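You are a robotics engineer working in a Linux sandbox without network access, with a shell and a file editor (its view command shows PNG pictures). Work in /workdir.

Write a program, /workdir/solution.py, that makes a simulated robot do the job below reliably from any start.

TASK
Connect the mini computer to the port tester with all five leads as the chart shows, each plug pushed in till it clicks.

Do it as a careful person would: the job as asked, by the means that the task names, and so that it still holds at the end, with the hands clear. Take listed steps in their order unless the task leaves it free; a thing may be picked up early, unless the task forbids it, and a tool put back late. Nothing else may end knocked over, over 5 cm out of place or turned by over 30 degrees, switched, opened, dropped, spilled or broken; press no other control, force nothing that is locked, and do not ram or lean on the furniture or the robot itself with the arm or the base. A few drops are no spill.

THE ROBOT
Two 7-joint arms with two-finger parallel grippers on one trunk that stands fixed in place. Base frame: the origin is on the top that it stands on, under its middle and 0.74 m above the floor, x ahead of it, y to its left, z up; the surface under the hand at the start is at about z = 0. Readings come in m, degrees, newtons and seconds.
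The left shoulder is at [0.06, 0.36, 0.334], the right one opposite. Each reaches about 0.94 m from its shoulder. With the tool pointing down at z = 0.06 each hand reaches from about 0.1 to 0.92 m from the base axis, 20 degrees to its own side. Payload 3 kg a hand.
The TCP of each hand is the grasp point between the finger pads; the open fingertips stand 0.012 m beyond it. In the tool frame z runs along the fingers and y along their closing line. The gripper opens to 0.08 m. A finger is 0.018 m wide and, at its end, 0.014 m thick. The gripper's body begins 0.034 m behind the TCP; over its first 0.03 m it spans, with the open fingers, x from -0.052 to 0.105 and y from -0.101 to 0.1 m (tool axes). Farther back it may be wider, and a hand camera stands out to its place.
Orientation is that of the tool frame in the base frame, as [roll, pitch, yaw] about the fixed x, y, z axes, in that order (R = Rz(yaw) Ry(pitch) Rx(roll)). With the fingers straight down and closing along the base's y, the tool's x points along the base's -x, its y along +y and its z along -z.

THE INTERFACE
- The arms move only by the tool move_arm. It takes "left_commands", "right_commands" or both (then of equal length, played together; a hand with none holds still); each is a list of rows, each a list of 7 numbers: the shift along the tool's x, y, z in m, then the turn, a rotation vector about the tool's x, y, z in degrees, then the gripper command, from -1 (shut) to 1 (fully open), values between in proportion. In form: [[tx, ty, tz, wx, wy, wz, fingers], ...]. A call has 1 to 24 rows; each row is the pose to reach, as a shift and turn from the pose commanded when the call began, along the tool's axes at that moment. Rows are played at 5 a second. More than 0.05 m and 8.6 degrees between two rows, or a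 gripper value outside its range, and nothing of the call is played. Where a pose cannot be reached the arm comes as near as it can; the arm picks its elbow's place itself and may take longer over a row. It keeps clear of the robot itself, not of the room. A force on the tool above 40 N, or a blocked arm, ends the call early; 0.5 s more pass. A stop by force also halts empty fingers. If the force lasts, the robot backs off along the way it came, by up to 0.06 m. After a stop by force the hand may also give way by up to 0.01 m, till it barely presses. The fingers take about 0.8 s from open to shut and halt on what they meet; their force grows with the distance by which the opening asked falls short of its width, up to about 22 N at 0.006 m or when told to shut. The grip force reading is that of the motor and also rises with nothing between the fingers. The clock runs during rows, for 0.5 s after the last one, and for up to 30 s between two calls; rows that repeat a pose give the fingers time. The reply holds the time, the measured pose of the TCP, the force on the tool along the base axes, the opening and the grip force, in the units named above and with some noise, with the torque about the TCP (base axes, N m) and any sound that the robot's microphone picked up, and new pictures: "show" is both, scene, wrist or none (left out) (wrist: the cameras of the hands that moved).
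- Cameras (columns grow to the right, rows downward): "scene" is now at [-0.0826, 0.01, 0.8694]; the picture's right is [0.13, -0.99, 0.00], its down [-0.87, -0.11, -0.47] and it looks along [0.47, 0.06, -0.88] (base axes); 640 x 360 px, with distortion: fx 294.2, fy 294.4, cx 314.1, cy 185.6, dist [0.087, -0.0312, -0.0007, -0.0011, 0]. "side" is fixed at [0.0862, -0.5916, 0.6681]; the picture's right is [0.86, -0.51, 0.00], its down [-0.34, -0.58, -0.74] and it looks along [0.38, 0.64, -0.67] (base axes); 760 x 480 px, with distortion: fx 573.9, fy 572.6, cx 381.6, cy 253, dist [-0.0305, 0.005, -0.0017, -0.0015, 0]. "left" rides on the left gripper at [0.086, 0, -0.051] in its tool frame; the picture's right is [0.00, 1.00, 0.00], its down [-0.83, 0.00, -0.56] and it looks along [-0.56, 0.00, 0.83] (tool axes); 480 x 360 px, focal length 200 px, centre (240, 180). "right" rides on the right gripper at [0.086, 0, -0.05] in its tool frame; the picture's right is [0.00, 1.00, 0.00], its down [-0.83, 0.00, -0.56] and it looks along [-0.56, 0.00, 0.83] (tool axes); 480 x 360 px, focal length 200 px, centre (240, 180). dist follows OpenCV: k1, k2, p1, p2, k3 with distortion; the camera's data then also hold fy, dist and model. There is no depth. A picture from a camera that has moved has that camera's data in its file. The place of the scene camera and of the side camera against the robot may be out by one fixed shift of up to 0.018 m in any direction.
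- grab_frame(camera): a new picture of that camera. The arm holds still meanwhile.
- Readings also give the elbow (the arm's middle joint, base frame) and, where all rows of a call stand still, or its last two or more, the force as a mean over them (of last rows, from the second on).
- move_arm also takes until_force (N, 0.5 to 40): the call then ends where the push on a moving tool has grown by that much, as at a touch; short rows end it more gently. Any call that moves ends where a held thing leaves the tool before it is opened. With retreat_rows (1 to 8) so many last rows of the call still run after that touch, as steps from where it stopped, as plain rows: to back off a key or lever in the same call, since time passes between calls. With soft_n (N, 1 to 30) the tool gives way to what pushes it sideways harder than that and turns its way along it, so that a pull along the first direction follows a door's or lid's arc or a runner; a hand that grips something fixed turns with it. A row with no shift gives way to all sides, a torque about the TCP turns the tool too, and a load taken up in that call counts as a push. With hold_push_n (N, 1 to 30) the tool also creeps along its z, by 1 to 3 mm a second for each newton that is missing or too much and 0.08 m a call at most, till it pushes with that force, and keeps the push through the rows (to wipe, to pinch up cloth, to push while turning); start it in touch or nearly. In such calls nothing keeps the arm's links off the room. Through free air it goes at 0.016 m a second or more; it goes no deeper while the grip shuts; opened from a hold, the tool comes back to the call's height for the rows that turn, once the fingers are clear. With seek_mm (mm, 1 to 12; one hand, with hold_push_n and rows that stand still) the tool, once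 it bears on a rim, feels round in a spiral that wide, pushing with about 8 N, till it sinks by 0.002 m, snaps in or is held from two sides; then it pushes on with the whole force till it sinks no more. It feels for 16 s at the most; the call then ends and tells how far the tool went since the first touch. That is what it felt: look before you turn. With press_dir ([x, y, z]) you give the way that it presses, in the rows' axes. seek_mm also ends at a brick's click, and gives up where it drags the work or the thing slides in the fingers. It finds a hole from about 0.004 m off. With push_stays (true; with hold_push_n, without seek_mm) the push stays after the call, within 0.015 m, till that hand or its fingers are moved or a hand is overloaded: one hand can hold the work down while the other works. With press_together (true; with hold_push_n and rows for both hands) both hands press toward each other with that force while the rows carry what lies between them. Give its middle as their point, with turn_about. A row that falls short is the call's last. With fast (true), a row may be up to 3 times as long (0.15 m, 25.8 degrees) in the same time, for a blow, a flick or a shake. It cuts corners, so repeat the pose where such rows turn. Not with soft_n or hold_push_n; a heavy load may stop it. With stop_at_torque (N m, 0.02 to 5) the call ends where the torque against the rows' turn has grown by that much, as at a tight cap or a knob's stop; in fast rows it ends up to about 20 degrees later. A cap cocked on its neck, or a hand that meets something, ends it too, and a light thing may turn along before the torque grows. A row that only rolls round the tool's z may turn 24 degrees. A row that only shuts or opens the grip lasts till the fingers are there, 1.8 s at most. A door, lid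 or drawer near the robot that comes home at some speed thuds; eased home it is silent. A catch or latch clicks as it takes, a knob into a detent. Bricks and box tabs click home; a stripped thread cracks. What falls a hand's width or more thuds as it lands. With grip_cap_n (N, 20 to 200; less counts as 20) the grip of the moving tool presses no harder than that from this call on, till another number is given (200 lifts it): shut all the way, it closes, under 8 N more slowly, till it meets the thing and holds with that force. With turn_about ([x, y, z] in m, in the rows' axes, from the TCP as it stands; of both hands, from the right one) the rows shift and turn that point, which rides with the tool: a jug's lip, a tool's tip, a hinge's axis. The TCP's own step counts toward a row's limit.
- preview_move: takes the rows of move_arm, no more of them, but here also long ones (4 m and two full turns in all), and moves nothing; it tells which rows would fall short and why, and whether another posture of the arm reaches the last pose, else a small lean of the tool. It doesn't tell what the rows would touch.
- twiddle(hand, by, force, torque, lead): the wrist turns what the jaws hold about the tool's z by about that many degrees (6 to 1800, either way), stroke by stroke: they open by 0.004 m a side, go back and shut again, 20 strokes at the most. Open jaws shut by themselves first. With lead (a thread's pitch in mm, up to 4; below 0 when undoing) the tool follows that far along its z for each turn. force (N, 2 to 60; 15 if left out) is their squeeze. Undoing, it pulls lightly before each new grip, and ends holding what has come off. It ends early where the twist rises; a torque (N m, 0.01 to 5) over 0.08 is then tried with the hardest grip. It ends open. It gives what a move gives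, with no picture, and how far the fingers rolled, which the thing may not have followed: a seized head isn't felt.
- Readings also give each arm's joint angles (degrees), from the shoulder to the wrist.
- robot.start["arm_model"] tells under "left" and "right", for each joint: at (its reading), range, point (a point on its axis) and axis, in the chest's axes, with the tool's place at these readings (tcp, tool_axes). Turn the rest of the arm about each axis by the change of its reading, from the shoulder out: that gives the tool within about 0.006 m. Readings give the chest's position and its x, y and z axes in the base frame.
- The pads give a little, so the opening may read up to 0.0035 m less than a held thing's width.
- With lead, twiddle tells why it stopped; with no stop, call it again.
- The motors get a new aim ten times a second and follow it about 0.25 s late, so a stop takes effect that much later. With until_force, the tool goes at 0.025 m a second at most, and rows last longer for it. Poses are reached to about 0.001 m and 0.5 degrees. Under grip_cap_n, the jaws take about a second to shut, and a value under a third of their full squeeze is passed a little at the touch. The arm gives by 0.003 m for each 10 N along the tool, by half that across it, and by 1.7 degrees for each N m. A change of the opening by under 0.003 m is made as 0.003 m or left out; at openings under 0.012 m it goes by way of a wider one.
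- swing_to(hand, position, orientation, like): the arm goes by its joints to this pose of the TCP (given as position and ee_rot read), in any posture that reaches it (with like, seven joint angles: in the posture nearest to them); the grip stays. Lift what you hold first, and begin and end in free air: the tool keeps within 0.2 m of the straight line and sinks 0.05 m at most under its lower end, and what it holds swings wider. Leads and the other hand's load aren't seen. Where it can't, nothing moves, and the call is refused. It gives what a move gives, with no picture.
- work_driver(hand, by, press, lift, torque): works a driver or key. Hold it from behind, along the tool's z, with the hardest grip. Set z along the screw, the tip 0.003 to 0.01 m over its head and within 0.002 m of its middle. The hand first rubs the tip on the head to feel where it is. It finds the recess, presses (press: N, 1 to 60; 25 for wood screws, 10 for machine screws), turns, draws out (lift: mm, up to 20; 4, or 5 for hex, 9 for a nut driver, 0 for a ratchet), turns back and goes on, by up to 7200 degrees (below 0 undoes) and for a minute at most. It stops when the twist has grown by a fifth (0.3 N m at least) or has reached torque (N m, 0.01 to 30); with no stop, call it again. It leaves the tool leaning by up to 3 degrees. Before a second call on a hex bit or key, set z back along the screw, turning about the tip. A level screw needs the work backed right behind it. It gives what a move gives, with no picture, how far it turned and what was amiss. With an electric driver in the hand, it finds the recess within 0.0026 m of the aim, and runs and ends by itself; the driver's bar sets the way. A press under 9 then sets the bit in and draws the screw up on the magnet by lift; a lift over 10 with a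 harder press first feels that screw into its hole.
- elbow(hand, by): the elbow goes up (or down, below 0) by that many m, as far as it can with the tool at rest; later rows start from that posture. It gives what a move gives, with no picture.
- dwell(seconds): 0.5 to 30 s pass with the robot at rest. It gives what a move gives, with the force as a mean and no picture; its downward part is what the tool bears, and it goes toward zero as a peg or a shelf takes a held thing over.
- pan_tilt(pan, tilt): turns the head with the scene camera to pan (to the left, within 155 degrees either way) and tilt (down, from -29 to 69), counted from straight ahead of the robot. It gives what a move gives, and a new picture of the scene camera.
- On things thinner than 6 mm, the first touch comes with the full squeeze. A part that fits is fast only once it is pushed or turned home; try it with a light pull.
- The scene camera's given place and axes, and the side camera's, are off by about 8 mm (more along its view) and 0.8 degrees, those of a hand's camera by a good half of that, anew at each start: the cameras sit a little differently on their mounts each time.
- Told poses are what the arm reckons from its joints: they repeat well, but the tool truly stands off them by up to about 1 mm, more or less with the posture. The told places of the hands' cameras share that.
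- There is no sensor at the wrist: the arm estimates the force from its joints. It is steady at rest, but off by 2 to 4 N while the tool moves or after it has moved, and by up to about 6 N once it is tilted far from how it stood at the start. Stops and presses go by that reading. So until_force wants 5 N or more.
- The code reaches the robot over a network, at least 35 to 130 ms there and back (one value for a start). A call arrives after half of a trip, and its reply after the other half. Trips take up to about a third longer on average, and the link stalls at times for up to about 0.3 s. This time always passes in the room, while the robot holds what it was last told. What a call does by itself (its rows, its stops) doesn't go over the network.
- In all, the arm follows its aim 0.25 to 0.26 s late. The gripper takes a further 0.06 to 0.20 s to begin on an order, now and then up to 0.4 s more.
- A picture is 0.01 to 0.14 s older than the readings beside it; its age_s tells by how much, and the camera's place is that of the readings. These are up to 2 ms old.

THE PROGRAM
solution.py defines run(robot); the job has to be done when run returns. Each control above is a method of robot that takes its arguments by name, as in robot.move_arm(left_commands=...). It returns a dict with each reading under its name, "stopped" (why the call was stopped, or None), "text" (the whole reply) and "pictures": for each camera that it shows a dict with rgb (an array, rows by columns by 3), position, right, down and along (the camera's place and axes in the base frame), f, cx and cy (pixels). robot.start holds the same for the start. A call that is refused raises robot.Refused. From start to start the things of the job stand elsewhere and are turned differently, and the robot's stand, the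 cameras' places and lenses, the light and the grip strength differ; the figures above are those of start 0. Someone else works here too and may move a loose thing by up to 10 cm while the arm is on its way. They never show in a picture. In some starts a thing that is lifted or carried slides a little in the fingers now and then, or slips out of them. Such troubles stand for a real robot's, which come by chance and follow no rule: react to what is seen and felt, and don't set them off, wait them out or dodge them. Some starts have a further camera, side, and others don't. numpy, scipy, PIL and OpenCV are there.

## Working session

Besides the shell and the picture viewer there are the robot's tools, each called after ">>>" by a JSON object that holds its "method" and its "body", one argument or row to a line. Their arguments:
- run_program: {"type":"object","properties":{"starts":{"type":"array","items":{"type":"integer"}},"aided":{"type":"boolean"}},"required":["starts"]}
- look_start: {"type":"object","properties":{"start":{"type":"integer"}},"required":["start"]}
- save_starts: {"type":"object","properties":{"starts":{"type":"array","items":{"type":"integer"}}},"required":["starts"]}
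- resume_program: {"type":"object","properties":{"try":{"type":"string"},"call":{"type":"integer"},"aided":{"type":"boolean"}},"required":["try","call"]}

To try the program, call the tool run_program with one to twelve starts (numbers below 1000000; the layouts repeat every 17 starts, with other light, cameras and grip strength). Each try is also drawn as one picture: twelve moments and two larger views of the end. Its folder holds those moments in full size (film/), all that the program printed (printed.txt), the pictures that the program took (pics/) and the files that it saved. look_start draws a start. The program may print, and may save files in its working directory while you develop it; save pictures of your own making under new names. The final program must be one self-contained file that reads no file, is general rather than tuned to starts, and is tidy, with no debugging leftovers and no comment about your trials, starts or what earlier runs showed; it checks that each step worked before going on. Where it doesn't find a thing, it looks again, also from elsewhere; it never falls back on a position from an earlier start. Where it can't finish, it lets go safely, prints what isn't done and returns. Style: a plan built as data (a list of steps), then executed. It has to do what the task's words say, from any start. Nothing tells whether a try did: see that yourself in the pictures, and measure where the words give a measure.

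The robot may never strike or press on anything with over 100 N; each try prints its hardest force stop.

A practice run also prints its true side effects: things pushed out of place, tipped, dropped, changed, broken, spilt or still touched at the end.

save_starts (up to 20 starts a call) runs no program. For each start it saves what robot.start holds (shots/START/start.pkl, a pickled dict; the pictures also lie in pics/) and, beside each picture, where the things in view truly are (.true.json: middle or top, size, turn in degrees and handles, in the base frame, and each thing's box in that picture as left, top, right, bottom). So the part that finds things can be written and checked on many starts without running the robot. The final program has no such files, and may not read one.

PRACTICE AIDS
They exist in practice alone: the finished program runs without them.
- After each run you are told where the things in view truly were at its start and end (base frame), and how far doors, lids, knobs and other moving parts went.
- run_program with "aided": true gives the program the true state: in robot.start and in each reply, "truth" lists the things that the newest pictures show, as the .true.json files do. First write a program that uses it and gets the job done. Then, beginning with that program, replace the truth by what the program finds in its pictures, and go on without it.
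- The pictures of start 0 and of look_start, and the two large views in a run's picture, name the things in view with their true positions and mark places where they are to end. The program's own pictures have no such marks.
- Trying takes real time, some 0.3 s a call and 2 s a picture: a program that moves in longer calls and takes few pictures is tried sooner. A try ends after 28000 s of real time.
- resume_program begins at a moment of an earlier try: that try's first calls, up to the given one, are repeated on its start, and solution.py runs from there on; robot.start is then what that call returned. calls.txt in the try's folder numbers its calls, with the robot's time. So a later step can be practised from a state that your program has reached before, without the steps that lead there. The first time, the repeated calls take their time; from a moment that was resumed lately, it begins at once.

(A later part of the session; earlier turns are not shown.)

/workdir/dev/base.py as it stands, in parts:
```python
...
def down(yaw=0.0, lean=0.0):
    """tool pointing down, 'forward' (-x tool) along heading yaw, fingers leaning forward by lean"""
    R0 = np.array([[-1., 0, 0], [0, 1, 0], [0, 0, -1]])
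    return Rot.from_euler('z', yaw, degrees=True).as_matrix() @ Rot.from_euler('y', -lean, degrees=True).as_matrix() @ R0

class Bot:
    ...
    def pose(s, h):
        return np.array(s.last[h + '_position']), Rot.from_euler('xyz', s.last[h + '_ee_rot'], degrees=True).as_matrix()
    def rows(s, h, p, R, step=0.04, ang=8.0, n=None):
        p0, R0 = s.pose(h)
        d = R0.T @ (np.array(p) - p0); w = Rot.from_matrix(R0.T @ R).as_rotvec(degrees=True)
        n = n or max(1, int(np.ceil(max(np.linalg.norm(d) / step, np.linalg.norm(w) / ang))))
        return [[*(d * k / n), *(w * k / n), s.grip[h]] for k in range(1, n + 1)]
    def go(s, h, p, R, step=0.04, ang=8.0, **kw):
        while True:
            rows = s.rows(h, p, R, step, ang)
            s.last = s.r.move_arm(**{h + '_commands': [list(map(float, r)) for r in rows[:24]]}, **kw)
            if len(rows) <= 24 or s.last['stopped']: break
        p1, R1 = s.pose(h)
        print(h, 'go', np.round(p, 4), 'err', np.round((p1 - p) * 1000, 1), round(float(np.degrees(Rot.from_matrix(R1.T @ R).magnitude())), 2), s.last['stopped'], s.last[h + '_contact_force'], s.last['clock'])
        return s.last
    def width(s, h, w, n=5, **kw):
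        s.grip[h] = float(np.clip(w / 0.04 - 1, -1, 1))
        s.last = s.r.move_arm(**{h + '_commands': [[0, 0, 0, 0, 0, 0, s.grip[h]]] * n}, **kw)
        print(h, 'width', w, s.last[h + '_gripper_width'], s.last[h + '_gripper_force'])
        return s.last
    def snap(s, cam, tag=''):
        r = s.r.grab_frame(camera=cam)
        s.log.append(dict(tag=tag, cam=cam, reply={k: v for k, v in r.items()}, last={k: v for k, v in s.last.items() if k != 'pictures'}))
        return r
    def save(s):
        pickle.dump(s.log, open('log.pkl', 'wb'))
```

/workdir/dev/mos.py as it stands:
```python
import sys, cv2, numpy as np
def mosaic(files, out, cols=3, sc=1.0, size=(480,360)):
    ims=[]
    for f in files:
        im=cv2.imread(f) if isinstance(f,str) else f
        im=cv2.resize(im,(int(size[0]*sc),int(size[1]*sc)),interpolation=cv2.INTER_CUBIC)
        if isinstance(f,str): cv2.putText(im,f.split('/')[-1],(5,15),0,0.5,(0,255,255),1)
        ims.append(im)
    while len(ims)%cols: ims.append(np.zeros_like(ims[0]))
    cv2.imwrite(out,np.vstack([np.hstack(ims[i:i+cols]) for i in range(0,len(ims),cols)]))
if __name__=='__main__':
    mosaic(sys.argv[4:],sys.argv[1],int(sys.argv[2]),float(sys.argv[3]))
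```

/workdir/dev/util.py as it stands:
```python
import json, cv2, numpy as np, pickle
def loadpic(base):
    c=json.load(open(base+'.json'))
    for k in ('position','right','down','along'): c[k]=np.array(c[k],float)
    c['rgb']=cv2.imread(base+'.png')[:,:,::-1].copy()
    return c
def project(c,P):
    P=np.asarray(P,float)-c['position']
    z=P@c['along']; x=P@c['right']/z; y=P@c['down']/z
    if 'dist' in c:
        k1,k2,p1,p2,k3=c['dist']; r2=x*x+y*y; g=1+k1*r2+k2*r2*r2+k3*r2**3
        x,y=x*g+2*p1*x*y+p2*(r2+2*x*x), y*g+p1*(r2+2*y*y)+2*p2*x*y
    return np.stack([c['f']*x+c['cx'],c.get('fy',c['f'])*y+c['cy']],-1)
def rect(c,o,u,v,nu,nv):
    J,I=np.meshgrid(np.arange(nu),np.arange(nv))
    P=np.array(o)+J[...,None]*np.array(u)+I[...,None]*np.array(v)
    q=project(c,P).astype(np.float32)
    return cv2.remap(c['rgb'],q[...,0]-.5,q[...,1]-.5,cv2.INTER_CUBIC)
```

View /workdir/v/a.png

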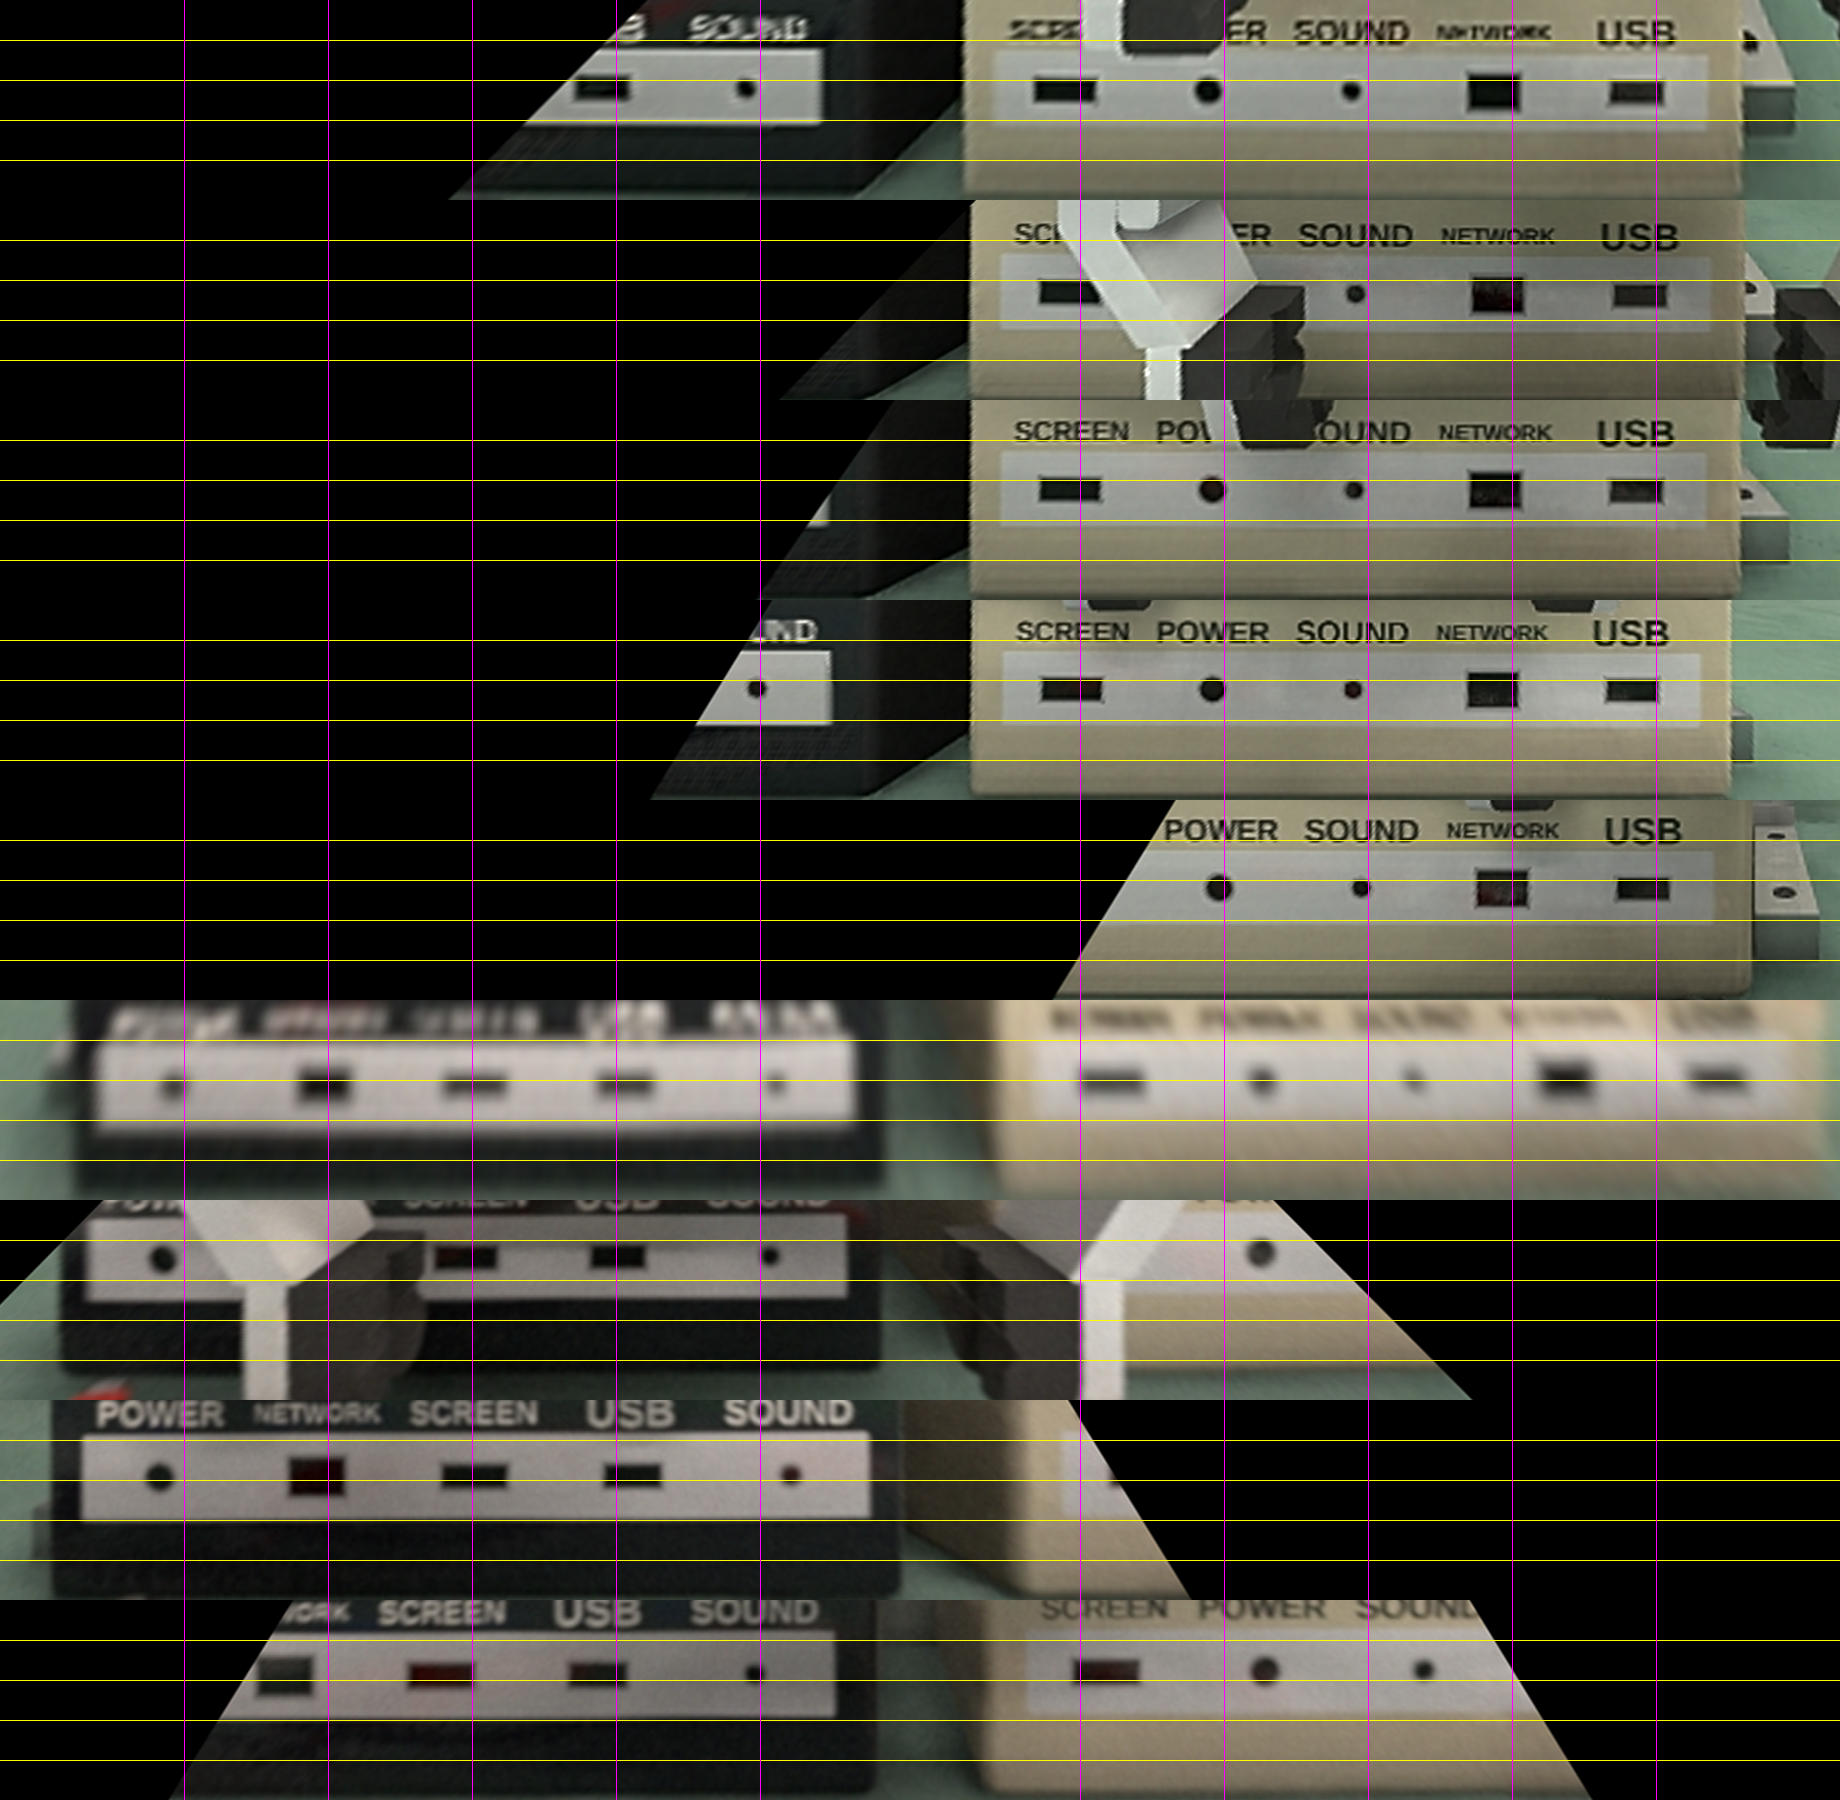

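```bash
cd /workdir; python3 - <<'EOF'
s=open('dev/base.py').read()
s=s.replace("""            rows = s.rows(h, p, R, step, ang)
""","""            rows = s.rows(h, p, R, step, ang)
            rows += [rows[-1]] * rest
""").replace("def go(s, h, p, R, step=0.04, ang=8.0, **kw)","def go(s, h, p, R, step=0.04, ang=8.0, rest=3, **kw)")
open('dev/base.py','w').write(s)
EOF
cat dev/base.py > solution.py; cat >> solution.py <<'EOF'

def run(robot):
    b = Bot(robot)
    b.go('left', [0.35, 0.42, 0.25], down())
    b.go('right', [0.33, -0.15, 0.25], down())
    for h in ('right', 'left'):
        for (x, y, z, yaw, lean) in [(0.36, -0.062, 0.09, 0, 0), (0.39, -0.062, 0.07, 0, 20), (0.36, -0.09, 0.12, 40, 10), (0.36, -0.03, 0.12, -40, 10), (0.39, 0.05, 0.10, 0, 30),
                                     (0.36, 0.162, 0.09, 0, 0), (0.39, 0.162, 0.07, 0, 20), (0.36, 0.13, 0.11, 40, 10), (0.36, 0.19, 0.11, -40, 10)]:
            b.go(h, [x, y, z], down(yaw, lean)); b.snap(h, 'cal')
        if h == 'right':
            b.go(h, [0.36, -0.062, 0.1], down())
            b.width(h, 0.012)
            for lean in (0, 10, 15, 20):
                b.go(h, [0.37, -0.03, 0.036], down(0, lean))
                b.go(h, [0.44, -0.03, 0.036], down(0, lean), step=0.004, rest=0, until_force=6)
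                print('lean', lean, b.pose(h)[0], b.last['right_moment'])
                b.snap('side', 'touch')
                b.go(h, [0.37, -0.03, 0.036], down(0, lean))
            b.width(h, 0.08)
            b.go(h, [0.33, -0.3, 0.2], down())
            b.go(h, [0.35, -0.42, 0.25], down())
    # look at the left hand with the right camera
    b.go('left', [0.38, 0.08, 0.17], down())
    b.go('right', [0.38, -0.10, 0.20], down(90, 45)); b.snap('right', 'hand')
    b.go('left', [0.38, 0.04, 0.19], down(30)); b.snap('right', 'hand')
    b.save()
EOF
```

```text
(no output)
```

>>> {"method": "run_program", "body": {
  "starts": [0],
  "aided": true
}}

```text
start 0: the program ran to its end; ended at 97 s after 64 calls; force stops 0; side effects: none; picture: runs/003_start0/film.png
truly, at the start (base frame, m): black lead middle [0.362, 0.062, 0.004]; black plug middle [0.394, 0.296, 0.007], turned 14.0 degrees; black plug middle [0.334, -0.181, 0.006], turned -177.0 degrees; blue lead middle [0.265, 0.176, 0.003]; blue plug middle [0.322, 0.432, 0.007], turned -13.0 degrees; blue plug middle [0.207, -0.078, 0.007], turned 169.0 degrees; white lead middle [0.347, 0.109, 0.004]; white plug middle [0.337, 0.365, 0.006], turned 6.0 degrees; white plug middle [0.407, -0.141, 0.007], turned -160.0 degrees; red lead middle [0.369, -0.009, 0.005]; red plug middle [0.401, 0.218, 0.009], turned -57.0 degrees; red plug middle [0.382, -0.259, 0.005], turned 176.0 degrees; green lead middle [0.255, -0.02, 0.002]; green plug middle [0.204, 0.236, 0.005], turned 10.0 degrees; green plug middle [0.303, -0.277, 0.005], turned -169.0 degrees; wiring chart middle [0.663, -0.004, 0.158], turned -90.0 degrees
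truly, at the end (base frame, m): black lead middle [0.362, 0.062, 0.004]; black plug middle [0.394, 0.296, 0.007], turned 14.0 degrees; black plug middle [0.334, -0.181, 0.006], turned -177.0 degrees; blue lead middle [0.265, 0.176, 0.003]; blue plug middle [0.322, 0.432, 0.007], turned -13.0 degrees; blue plug middle [0.207, -0.078, 0.007], turned 169.0 degrees; white lead middle [0.347, 0.109, 0.004]; white plug middle [0.337, 0.365, 0.006], turned 6.0 degrees; white plug middle [0.407, -0.141, 0.007], turned -160.0 degrees; red lead middle [0.369, -0.009, 0.005]; red plug middle [0.401, 0.218, 0.009], turned -57.0 degrees; red plug middle [0.382, -0.259, 0.005], turned 176.0 degrees; green lead middle [0.255, -0.02, 0.002]; green plug middle [0.204, 0.236, 0.005], turned 10.0 degrees; green plug middle [0.303, -0.277, 0.005], turned -169.0 degrees; port tester middle [0.491, -0.062, 0.039], turned -90.0 degrees
.6, -1.1, -0.1] 39.1
right go [ 0.44  -0.03   0.036] err [-14.7   0.   -0.6] 0.22 stopped in row 16 (right hand): the force on the tool changed by as much as was asked; the commanded pose now lies on the row's line, as far along as the tool got [-1.8, -3.7, 0.6] 42.9
lean 10 [ 0.4253 -0.03    0.0354] [0.27, -0.11, 0.0]
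right go [ 0.37  -0.03   0.036] err [ 0.  -0.3  0.8] 0.32 None [1.2, 0.8, 1.2] 44.5
right go [ 0.37  -0.03   0.036] err [ 0.2  0.4 -0.7] 0.54 None [1.1, -2.4, 0.5] 45.9
right go [ 0.44  -0.03   0.036] err [-15.7  -0.2   1.1] 0.1 stopped in row 16 (right hand): the force on the tool changed by as much as was asked; the commanded pose now lies on the row's line, as far along as the tool got [1.1, -1.5, 1.1] 49.6
lean 15 [ 0.4243 -0.0302  0.0371] [0.1, 0.12, -0.05]
right go [ 0.37  -0.03   0.036] err [ 0.  -0.4 -0.5] 0.0 None [3.0, -1.4, 0.3] 51.2
right go [ 0.37  -0.03   0.036] err [ 0.3  0.4 -0.5] 0.34 None [-0.1, -0.4, 1.3] 52.6
right go [ 0.44  -0.03   0.036] err [-16.4   0.   -0.4] 0.42 stopped in row 16 (right hand): the force on the tool changed by as much as was asked; the commanded pose now lies on the row's line, as far along as the tool got [-1.3, -0.1, -0.4] 56.3
lean 20 [ 0.4236 -0.03    0.0356] [-0.06, -0.13, 0.03]
right go [ 0.37  -0.03   0.036] err [0.3 0.3 0.8] 0.43 None [1.5, 0.0, -0.6] 57.9
right width 0.08 0.08 0.0
right go [ 0.33 -0.3   0.2 ] err [-1.  -0.8 -1. ] 0.22 None [0.7, -2.6, 2.0] 63.0
right go [ 0.35 -0.42  0.25] err [0.4 0.8 0.6] 0.22 None [1.7, -0.6, 0.8] 64.9
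left go [ 0.36  -0.062  0.09 ] err [-0.3  0.2 -0.7] 0.1 None [-0.2, -0.5, -0.7] 68.7
left go [ 0.39  -0.062  0.07 ] err [ 0.2 -0.4  0.8] 0.25 None [-0.8, 0.0, -0.7] 70.5
left go [ 0.36 -0.09  0.12] err [ 0.   0.  -0.5] 0.33 None [0.6, -1.4, -0.5] 72.9
left go [ 0.36 -0.03  0.12] err [0.1 0.3 0.5] 0.22 None [0.2, -1.3, -0.6] 76.1
left go [0.39 0.05 0.1 ] err [ 0.  -0.3 -0.2] 0.35 None [0.9, -1.1, -1.3] 79.5
left go [0.36  0.162 0.09 ] err [-0.2  0.2 -0.5] 0.41 None [-0.9, -1.0, -1.1] 81.5
left go [0.39  0.162 0.07 ] err [-0.1 -0.1 -0.7] 0.25 None [0.2, -1.2, -0.2] 83.3
left go [0.36 0.13 0.11] err [ 0.4 -0.8  0.2] 0.28 None [-0.8, 0.3, -1.5] 85.7
left go [0.36 0.19 0.11] err [0.  0.6 0.3] 0.13 None [-0.1, -1.1, -1.1] 89.1
left go [0.38 0.08 0.17] err [-0.1 -0.1 -0.4] 0.33 None [-0.4, -1.2, -0.3] 91.5
right go [ 0.38 -0.1   0.2 ] err [-0.8 -0.1 -0.3] 0.28 None [2.8, -0.8, 2.7] 95.3
left go [0.38 0.04 0.19] err [0.2 0.7 0. ] 0.22 None [-0.6, -1.0, -1.0] 97.3
```

```bash
cd /workdir; head -22 runs/003_start0/printed.txt; ls runs/003_start0/pics/*.png | tr '\n' ' '; python3 dev/mos.py v/a.png 2 2 $(ls runs/003_start0/pics/*_right.png | tail -2) $(ls runs/003_start0/pics/*_side.png | tail -2)
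```

```text
left go [0.35 0.42 0.25] err [-0.3  0.2 -0.1] 0.1 None [-0.9, -1.5, -1.0] 2.4
right go [ 0.33 -0.15  0.25] err [ 0.2 -0.5  0. ] 0.0 None [-0.1, -0.9, 1.4] 4.7
right go [ 0.36  -0.062  0.09 ] err [-0.7  0.5 -0.1] 0.0 None [0.6, -2.9, 0.2] 6.9
right go [ 0.39  -0.062  0.07 ] err [0.  0.  0.4] 0.23 None [0.9, -1.5, 1.4] 8.7
right go [ 0.36 -0.09  0.12] err [ 0.6  0.3 -0.3] 0.26 None [0.5, -0.4, 0.4] 11.1
right go [ 0.36 -0.03  0.12] err [-0.5 -0.3 -0.5] 0.35 None [-0.5, -2.7, 1.9] 14.3
right go [0.39 0.05 0.1 ] err [0.3 0.1 0.8] 0.33 None [0.3, -2.3, -0.1] 16.6
right go [0.36  0.162 0.09 ] err [-0.4  0.   0.1] 0.17 None [-0.3, -2.4, 0.9] 18.6
right go [0.39  0.162 0.07 ] err [ 0.2 -0.1 -0.7] 0.62 None [0.1, -0.8, 1.0] 20.4
right go [0.36 0.13 0.11] err [0.1 0.  0. ] 0.47 None [1.6, -2.5, 0.2] 22.8
right go [0.36 0.19 0.11] err [ 0.3 -0.4  0.2] 0.3 None [-0.3, -0.9, -0.2] 26.2
right go [ 0.36  -0.062  0.1  ] err [-0.4  0.1  0.6] 0.45 None [-0.1, -1.5, -0.3] 28.8
right width 0.012 0.0121 0.0
right go [ 0.37  -0.03   0.036] err [ 0.1 -0.3  0.5] 0.22 None [-1.3, -2.4, 0.9] 32.5
right go [ 0.44  -0.03   0.036] err [-22.2   0.2   0.2] 0.14 stopped in row 14 (right hand): the force on the tool changed by as much as was asked; the commanded pose now lies on the row's line, as far along as the tool got [0.1, -4.2, 1.9] 36.0
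lean 0 [ 0.4178 -0.0298  0.0362] [0.33, 0.05, -0.08]
right go [ 0.37  -0.03   0.036] err [-0.3 -0.1  0.4] 0.22 None [1.8, 0.0, 1.2] 37.5
right go [ 0.37  -0.03   0.036] err [ 0.   0.1 -0.1] 0.22 None [1.6, -1.1, -0.1] 39.1
right go [ 0.44  -0.03   0.036] err [-14.7   0.   -0.6] 0.22 stopped in row 16 (right hand): the force on the tool changed by as much as was asked; the commanded pose now lies on the row's line, as far along as the tool got [-1.8, -3.7, 0.6] 42.9
lean 10 [ 0.4253 -0.03    0.0354] [0.27, -0.11, 0.0]
right go [ 0.37  -0.03   0.036] err [ 0.  -0.3  0.8] 0.32 None [1.2, 0.8, 1.2] 44.5
right go [ 0.37  -0.03   0.036] err [ 0.2  0.4 -0.7] 0.54 None [1.1, -2.4, 0.5] 45.9
runs/003_start0/pics/000_left.png runs/003_start0/pics/000_right.png runs/003_start0/pics/000_scene.png runs/003_start0/pics/000_side.png runs/003_start0/pics/005_right.png runs/003_start0/pics/007_right.png runs/003_start0/pics/009_right.png runs/003_start0/pics/012_right.png runs/003_start0/pics/014_right.png runs/003_start0/pics/016_right.png runs/003_start0/pics/019_right.png runs/003_start0/pics/021_right.png runs/003_start0/pics/024_right.png runs/003_start0/pics/030_side.png runs/003_start0/pics/036_side.png runs/003_start0/pics/041_side.png runs/003_start0/pics/046_side.png runs/003_start0/pics/054_left.png runs/003_start0/pics/056_left.png runs/003_start0/pics/058_left.png runs/003_start0/pics/061_left.png runs/003_start0/pics/063_left.png runs/003_start0/pics/066_left.png runs/003_start0/pics/068_left.png runs/003_start0/pics/070_left.png runs/003_start0/pics/073_left.png runs/003_start0/pics/077_right.png runs/003_start0/pics/079_right.png 
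```

View /workdir/v/a.png

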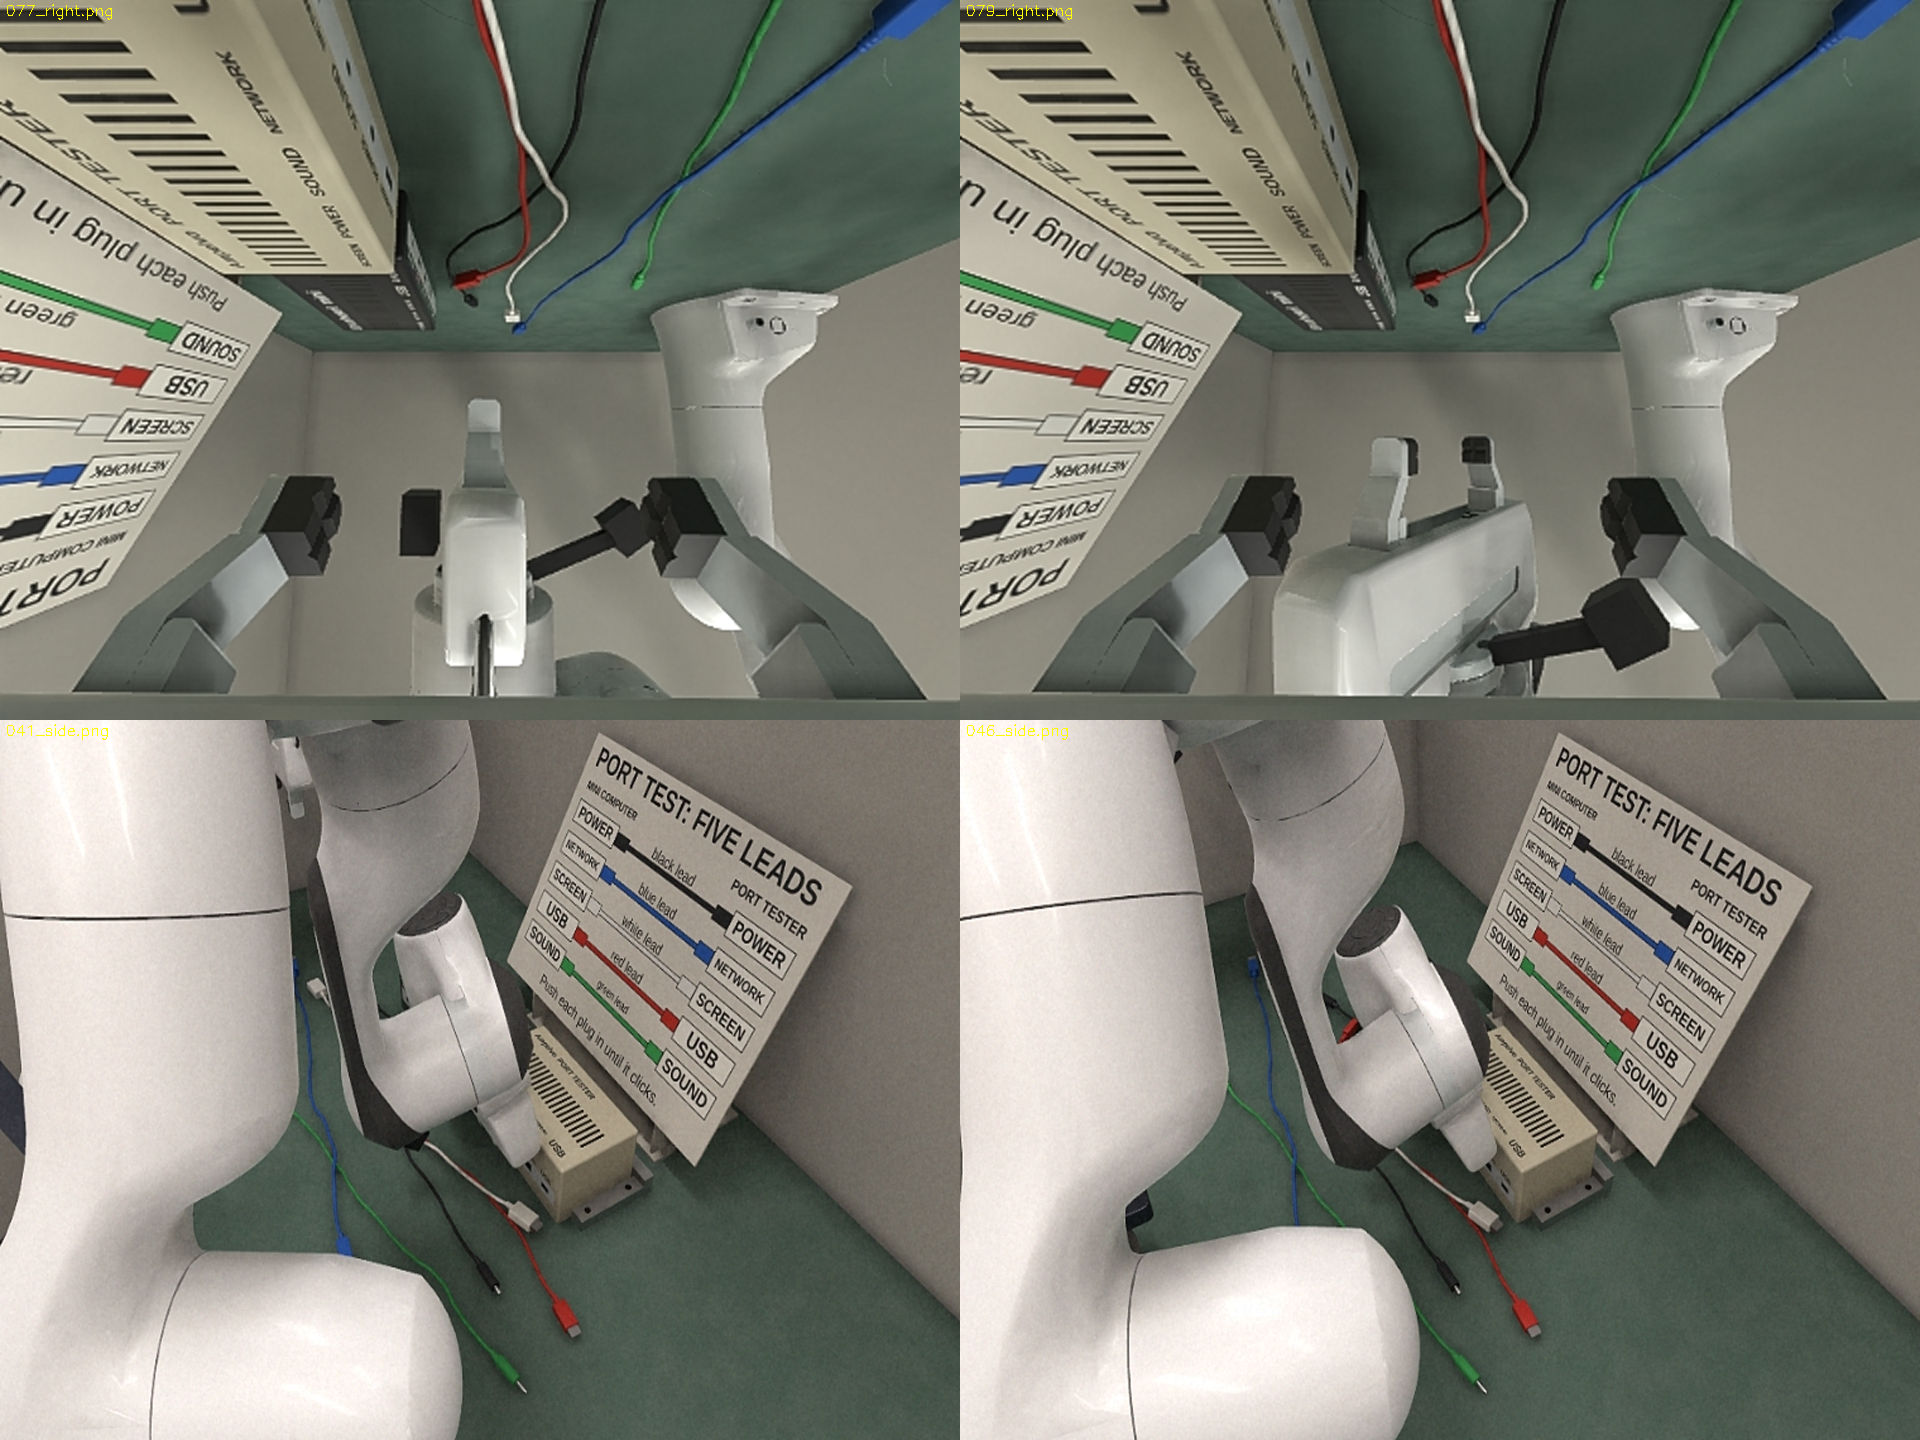

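```bash
cd /workdir; cat > dev/ba0.py <<'EOF'
import sys; sys.path.insert(0,'dev')
from util import *
from scipy.spatial.transform import Rotation as Rot
from scipy.optimize import least_squares
from scipy import ndimage as ndi
L=pickle.load(open('runs/003_start0/log.pkl','rb'))
views=[(l['cam'],l['reply']['pictures'][l['cam']]) for l in L if l['tag']=='cal']
def fix(c,d):
    R=np.stack([c['right'],c['down'],c['along']],1)
    u,_,vt=np.linalg.svd(R); R=u@vt
    o=dict(c); o['position']=c['position']+R@d[:3]; R=R@Rot.from_rotvec(d[3:6]).as_matrix()
    o['right'],o['down'],o['along']=R.T
    return o
H=np.array([[0.436,yc+k*0.037,0.028] for yc in (0.162,-0.062) for k in (2,1,0,-1,-2)])
D={'left':np.zeros(6),'right':np.zeros(6)}
def measure(c,P,win):
    s=0.0002; n=int(win/s)
    q=project(c,P)
    if not (15<q[0]<465 and 15<q[1]<340): return None
    im=rect(c,P+np.array([0,n*s,n*s]),[0,-s,0],[0,0,-s],2*n+1,2*n+1).astype(float).mean(2)
    g=ndi.gaussian_filter(im,2)
    best=None
    bg=ndi.grey_closing(g,size=(1,110))
    d=(bg-g)/bg
    lab,m=ndi.label(d>0.3)
    for i in range(1,m+1):
        ys,xs=np.nonzero(lab==i)
        if len(ys)<150 or len(ys)>4500 or ys.min()==0 or xs.min()==0 or ys.max()==2*n or xs.max()==2*n: continue
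        fill=len(ys)/((np.ptp(ys)+1)*(np.ptp(xs)+1))
        if fill<0.68: continue
        pk=np.percentile(d[ys,xs],90)
        w=np.clip((d[ys,xs]-0.3*pk)/(0.4*pk),0,1)
        cx,cy=(xs*w).sum()/w.sum(),(ys*w).sum()/w.sum()
        r=np.hypot(cx-n,cy-n)
        if best is None or r<best[0]: best=(r,cx,cy,w.sum()*s*s*1e6,np.ptp(xs)*s*1e3,np.ptp(ys)*s*1e3)
    if best is None or best[0]*s>win*0.55: return None
    Q=P+np.array([0,(n-best[1])*s,(n-best[2])*s])
    return project(c,Q),best[3:]
for it in range(4):
    obs=[]
    for vi,(h,c) in enumerate(views):
        cc=fix(c,D[h])
        for j,P in enumerate(H):
            m=measure(cc,P,0.016 if it else 0.02)
            if m: obs.append((vi,j,m[0],m[1]))
    def res(x):
        d={'left':x[:6],'right':x[6:12]}; P=x[12:].reshape(-1,3)
        cs=[fix(c,d[h]) for h,c in views]
        return np.concatenate([project(cs[v],P[j])-q for v,j,q,_ in obs]+[x[:12]/0.02])
    r=least_squares(res,np.r_[D['left'],D['right'],H.ravel()],loss='cauchy',f_scale=0.4 if it else 2,x_scale=0.001)
    D={'left':r.x[:6],'right':r.x[6:12]}; H=r.x[12:].reshape(-1,3)
    e=np.linalg.norm(r.fun[:-12].reshape(-1,2),axis=1)
    print(len(obs),np.median(e),np.percentile(e,90))
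np.set_printoptions(precision=2,suppress=True)
for h in D: print(h,D[h][:3]*1000,np.degrees(D[h][3:]))
print(H*1000)
for j in range(10): print(j,np.median([o[3] for o in obs if o[1]==j and views[o[0]][0]=='right'],0))
f=r.fun[:-12].reshape(-1,2)
for v in range(len(views)): print(v,views[v][0],sum(o[0]==v for o in obs),np.median([f[i] for i,o in enumerate(obs) if o[0]==v],0))
pickle.dump((D,H),open('dev/cal0.pkl','wb'))
o=[]
for h,c in views[::2]:
    im=rect(fix(c,D[h]),[H[:,0].mean(),0.28,0.05],[0,-0.00025,0],[0,0,-0.00025],1840,200)
    im=np.clip(im*1.5,0,255).astype(np.uint8)
    for P in H: cv2.drawMarker(im,(int((0.28-P[1])/0.00025),int((0.05-P[2])/0.00025)),(255,255,0),0,8)
    o.append(im[:,:,::-1])
cv2.imwrite('v/a.png',np.vstack(o))
EOF
python3 dev/ba0.py
```

```text
104 0.3966232736434082 0.8716381848808411
112 0.22943605778935444 1.1857240572397276
112 0.22531192164287306 1.1839666751199172
112 0.22516437105824713 1.1819550081222148
left [ 0.87  0.25 13.02] [-0.41  0.36  0.16]
right [-2.92  1.27 -4.15] [-0.15 -0.43 -0.06]
[[ 436.2   233.71   29.87]
 [ 436.64  198.06   29.84]
 [ 436.64  162.08   29.88]
 [ 436.7   126.12   29.82]
 [ 436.69   90.08   29.81]
 [ 436.84    9.95   29.81]
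 [ 436.68  -25.93   29.87]
 [ 436.74  -61.95   29.89]
 [ 436.35  -97.82   30.12]
 [ 437.03 -134.16   29.8 ]]
0 [33.18  7.2   6.8 ]
1 [117.71  13.8    9.8 ]
2 [86.32 15.8   6.2 ]
3 [75.64 13.9   6.2 ]
4 [16.48  5.    5.  ]
5 [87.32 15.8   6.2 ]
6 [34.21  7.1   7.  ]
7 [15.54  5.    4.8 ]
8 [120.18  13.6    9.8 ]
9 [77.26 14.2   6.4 ]
0 right 6 [0.21 0.05]
1 right 6 [0.07 0.07]
2 right 6 [ 0.43 -0.1 ]
3 right 6 [-0.15  0.14]
4 right 9 [-0.27 -0.08]
5 right 5 [-0.07 -0.16]
6 right 6 [0.02 0.14]
7 right 6 [ 0.67 -0.3 ]
8 right 6 [-0.09  0.07]
9 left 6 [-0.13 -0.02]
10 left 6 [-0.12 -0.15]
11 left 6 [-1.18  0.42]
12 left 6 [ 0.65 -0.77]
13 left 8 [0.09 0.16]
14 left 7 [0.04 0.12]
15 left 6 [ 0.06 -0.1 ]
16 left 5 [-1.19  0.78]
17 left 6 [ 0.1  -0.61]/workdir/dev/ba0.py:24: RuntimeWarning: invalid value encountered in divide
  d=(bg-g)/bg
```

View /workdir/v/a.png

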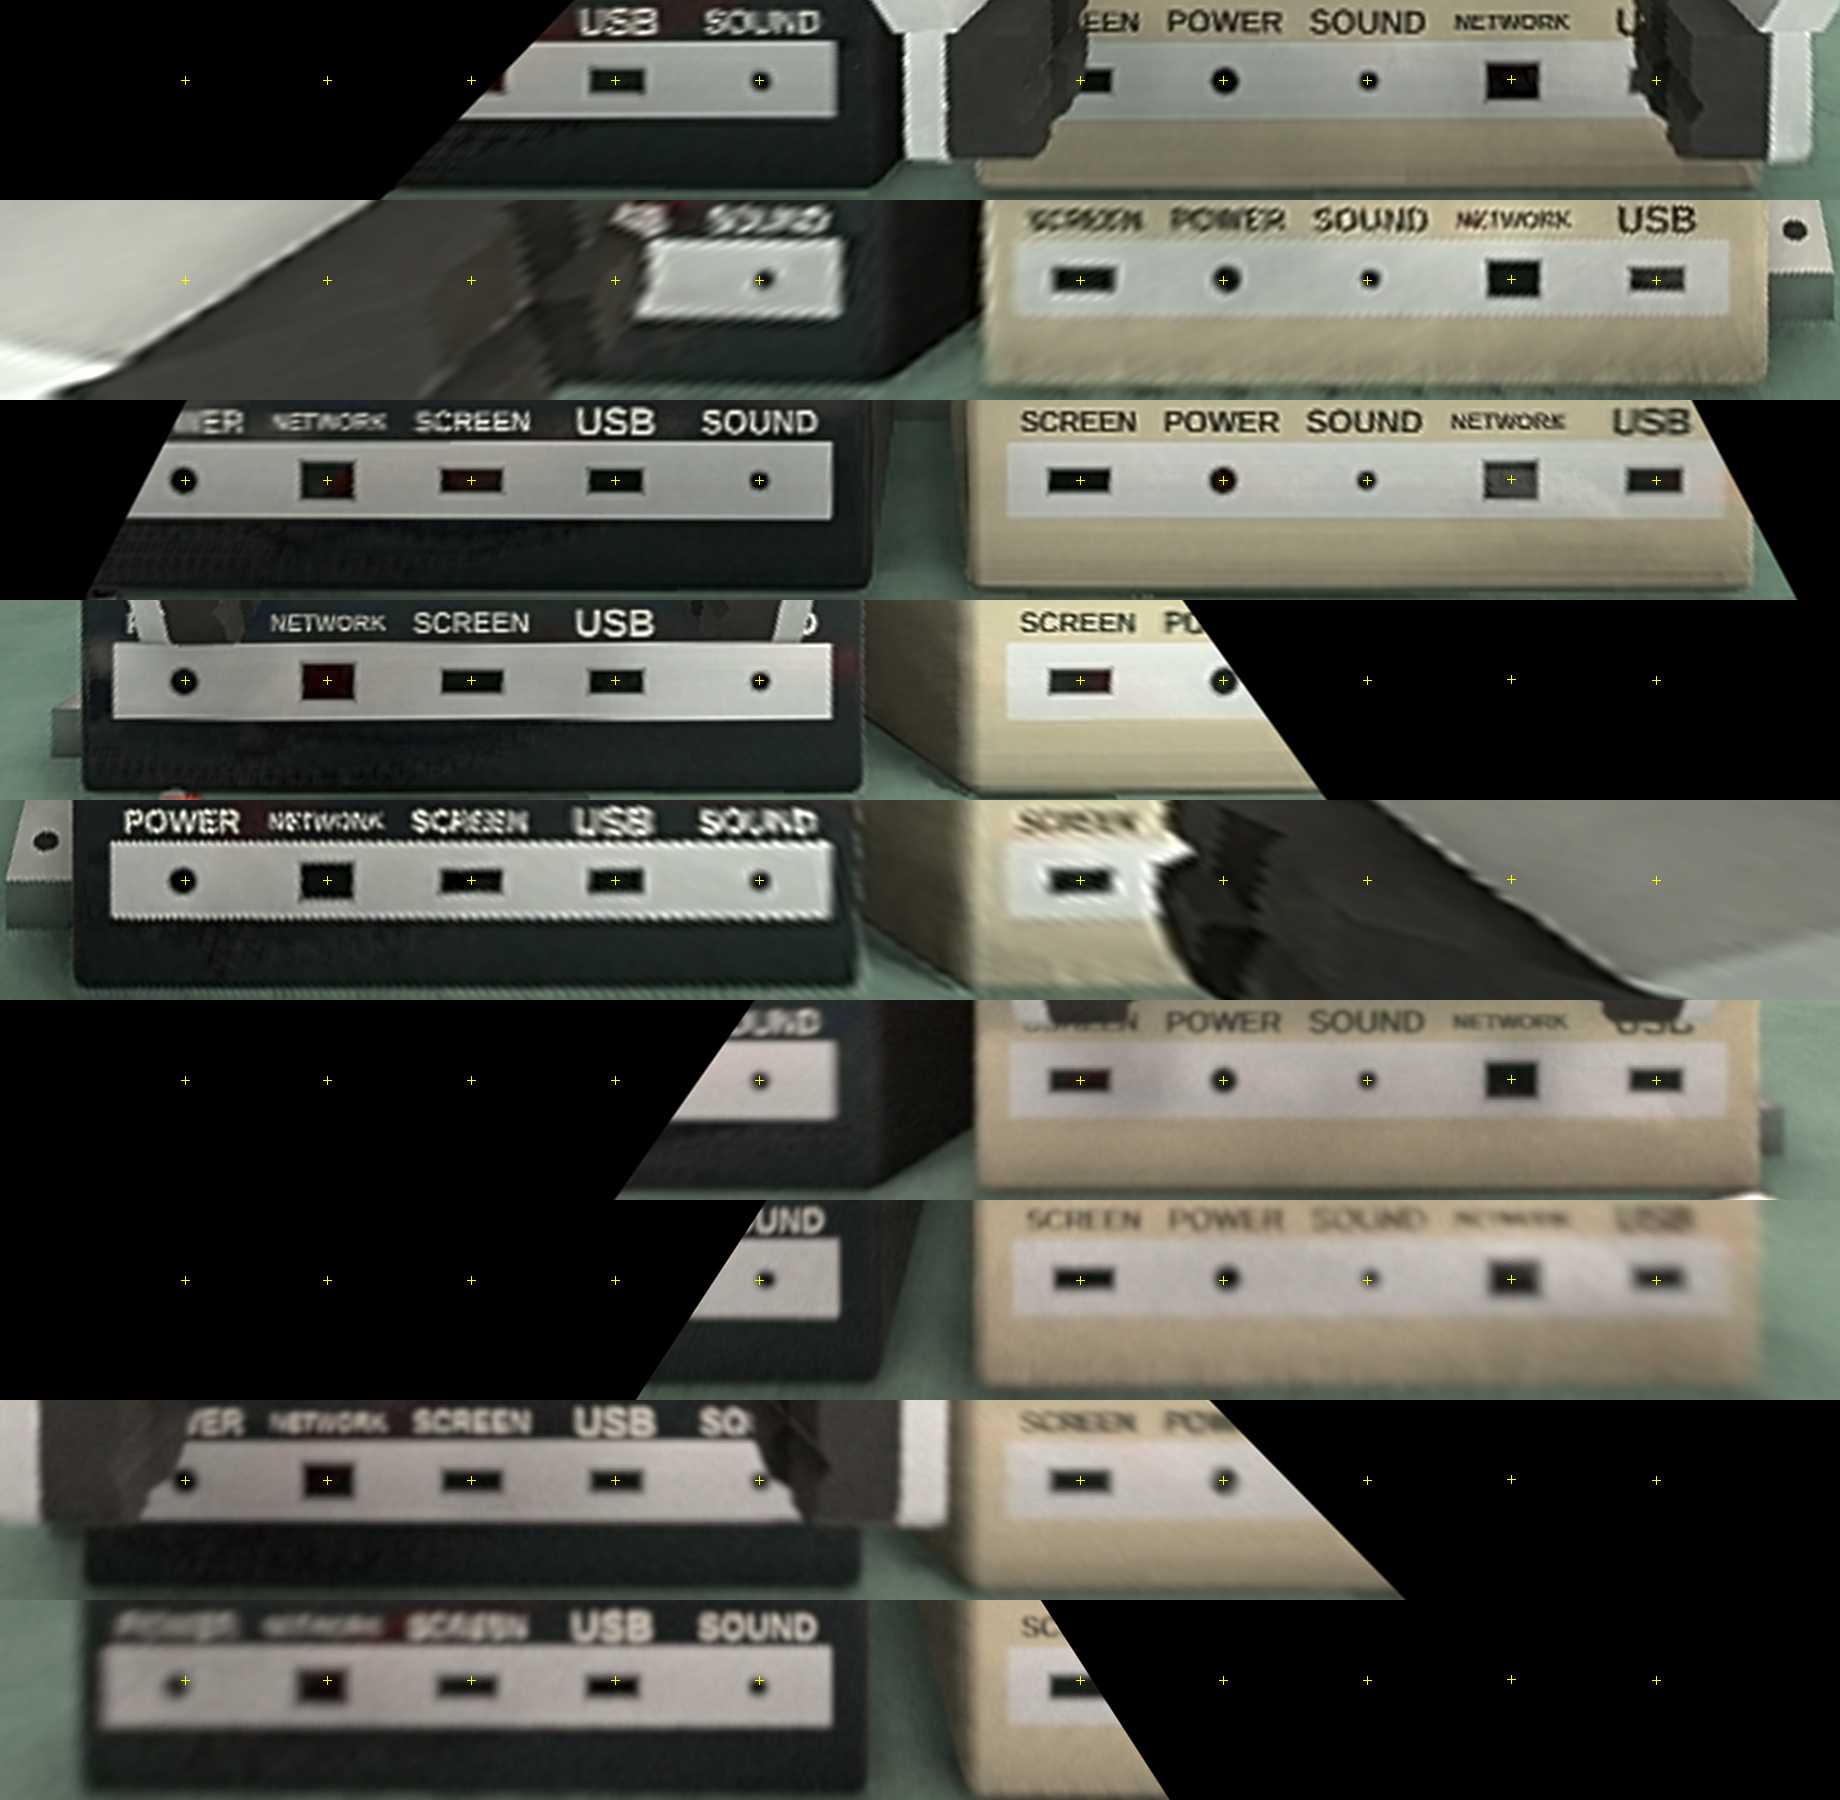

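```bash
cd /workdir; cat >> dev/ba0.py <<'EOF'
print('---- rigid model with intrinsics')
for h in D:
  for mode in ('6','f','fk','fkc'):
    def cam(c,x):
        o=fix(c,x[:6])
        if 'f' in mode: o['f']=c['f']*(1+x[6])
        if 'k' in mode: o['dist']=[x[7],0,0,0,0]
        if 'c' in mode: o['cx']=c['cx']+x[8]*200; o['cy']=c['cy']+x[9]*200
        return o
    def holes(x):
        return np.array([[x[10],x[11]+s*0.112+k*0.036,x[12]] for s in (1,-1) for k in (2,1,0,-1,-2)])
    def res(x):
        P=holes(x)
        cs=[cam(c,x) for _,c in views]
        return np.concatenate([project(cs[v],P[j])-q for v,j,q,_ in obs if views[v][0]==h]+[x[:10]*1.0])
    r=least_squares(res,np.r_[D[h],0,0,0,0,0.436,0.05,0.03],loss='cauchy',f_scale=0.4,x_scale=0.001)
    e=np.linalg.norm(r.fun[:-10].reshape(-1,2),axis=1)
    print(h,mode,np.median(e).round(2),np.percentile(e,90).round(2),r.x[:3]*1000,np.degrees(r.x[3:6]),r.x[6:10]*100,r.x[10:]*1000)
for l in L:
    if l['tag']=='cal': print(l['cam'],l['reply']['pictures'][l['cam']]['age_s'],end='; ')
EOF
python3 dev/ba0.py 2>/dev/null| sed -n '/----/,$p'
```

```text
---- rigid model with intrinsics
left 6 0.26 0.44 [-0.97 -0.36 12.53] [-0.29  0.38  0.18] [ 0.  0. -0. -0.] [435.69  48.3   29.36]
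left f 0.25 0.43 [-0.95 -0.52 12.16] [-0.33  0.38  0.18] [ 0.28  0.    0.   -0.  ] [435.69  48.31  29.32]
left fk 0.25 0.41 [-0.92 -0.75 11.85] [-0.36  0.37  0.18] [ 0.43  0.16 -0.    0.  ] [435.69  48.31  29.15]
left fkc 0.24 0.39 [-0.72 -1.21 12.29] [-0.11  0.37  0.18] [ 0.23  0.12  0.08 -0.63] [435.74  48.38  28.88]
right 6 0.19 0.28 [-2.37  1.68 -4.08] [-0.17 -0.43 -0.06] [ 0. -0. -0. -0.] [437.18  50.62  30.14]
right f 0.19 0.28 [-2.38  1.77 -3.85] [-0.15 -0.43 -0.06] [-0.16  0.    0.   -0.  ] [437.19  50.62  30.16]
right fk 0.18 0.3 [-2.39  1.81 -3.76] [-0.15 -0.42 -0.06] [-0.17 -0.07 -0.   -0.  ] [437.17  50.62  30.2 ]
right fkc 0.14 0.34 [-2.98  1.87 -4.44] [-0.38 -0.46 -0.04] [ 0.25 -0.04 -0.33  0.44] [437.14  50.47  30.22]
right 0.053; right 0.023; right 0.027; right 0.023; right 0.041; right 0.045; right 0.048; right 0.042; right 0.039; left 0.037; left 0.04; left 0.051; left 0.047; left 0.03; left 0.034; left 0.037; left 0.042; left 0.038; 
```

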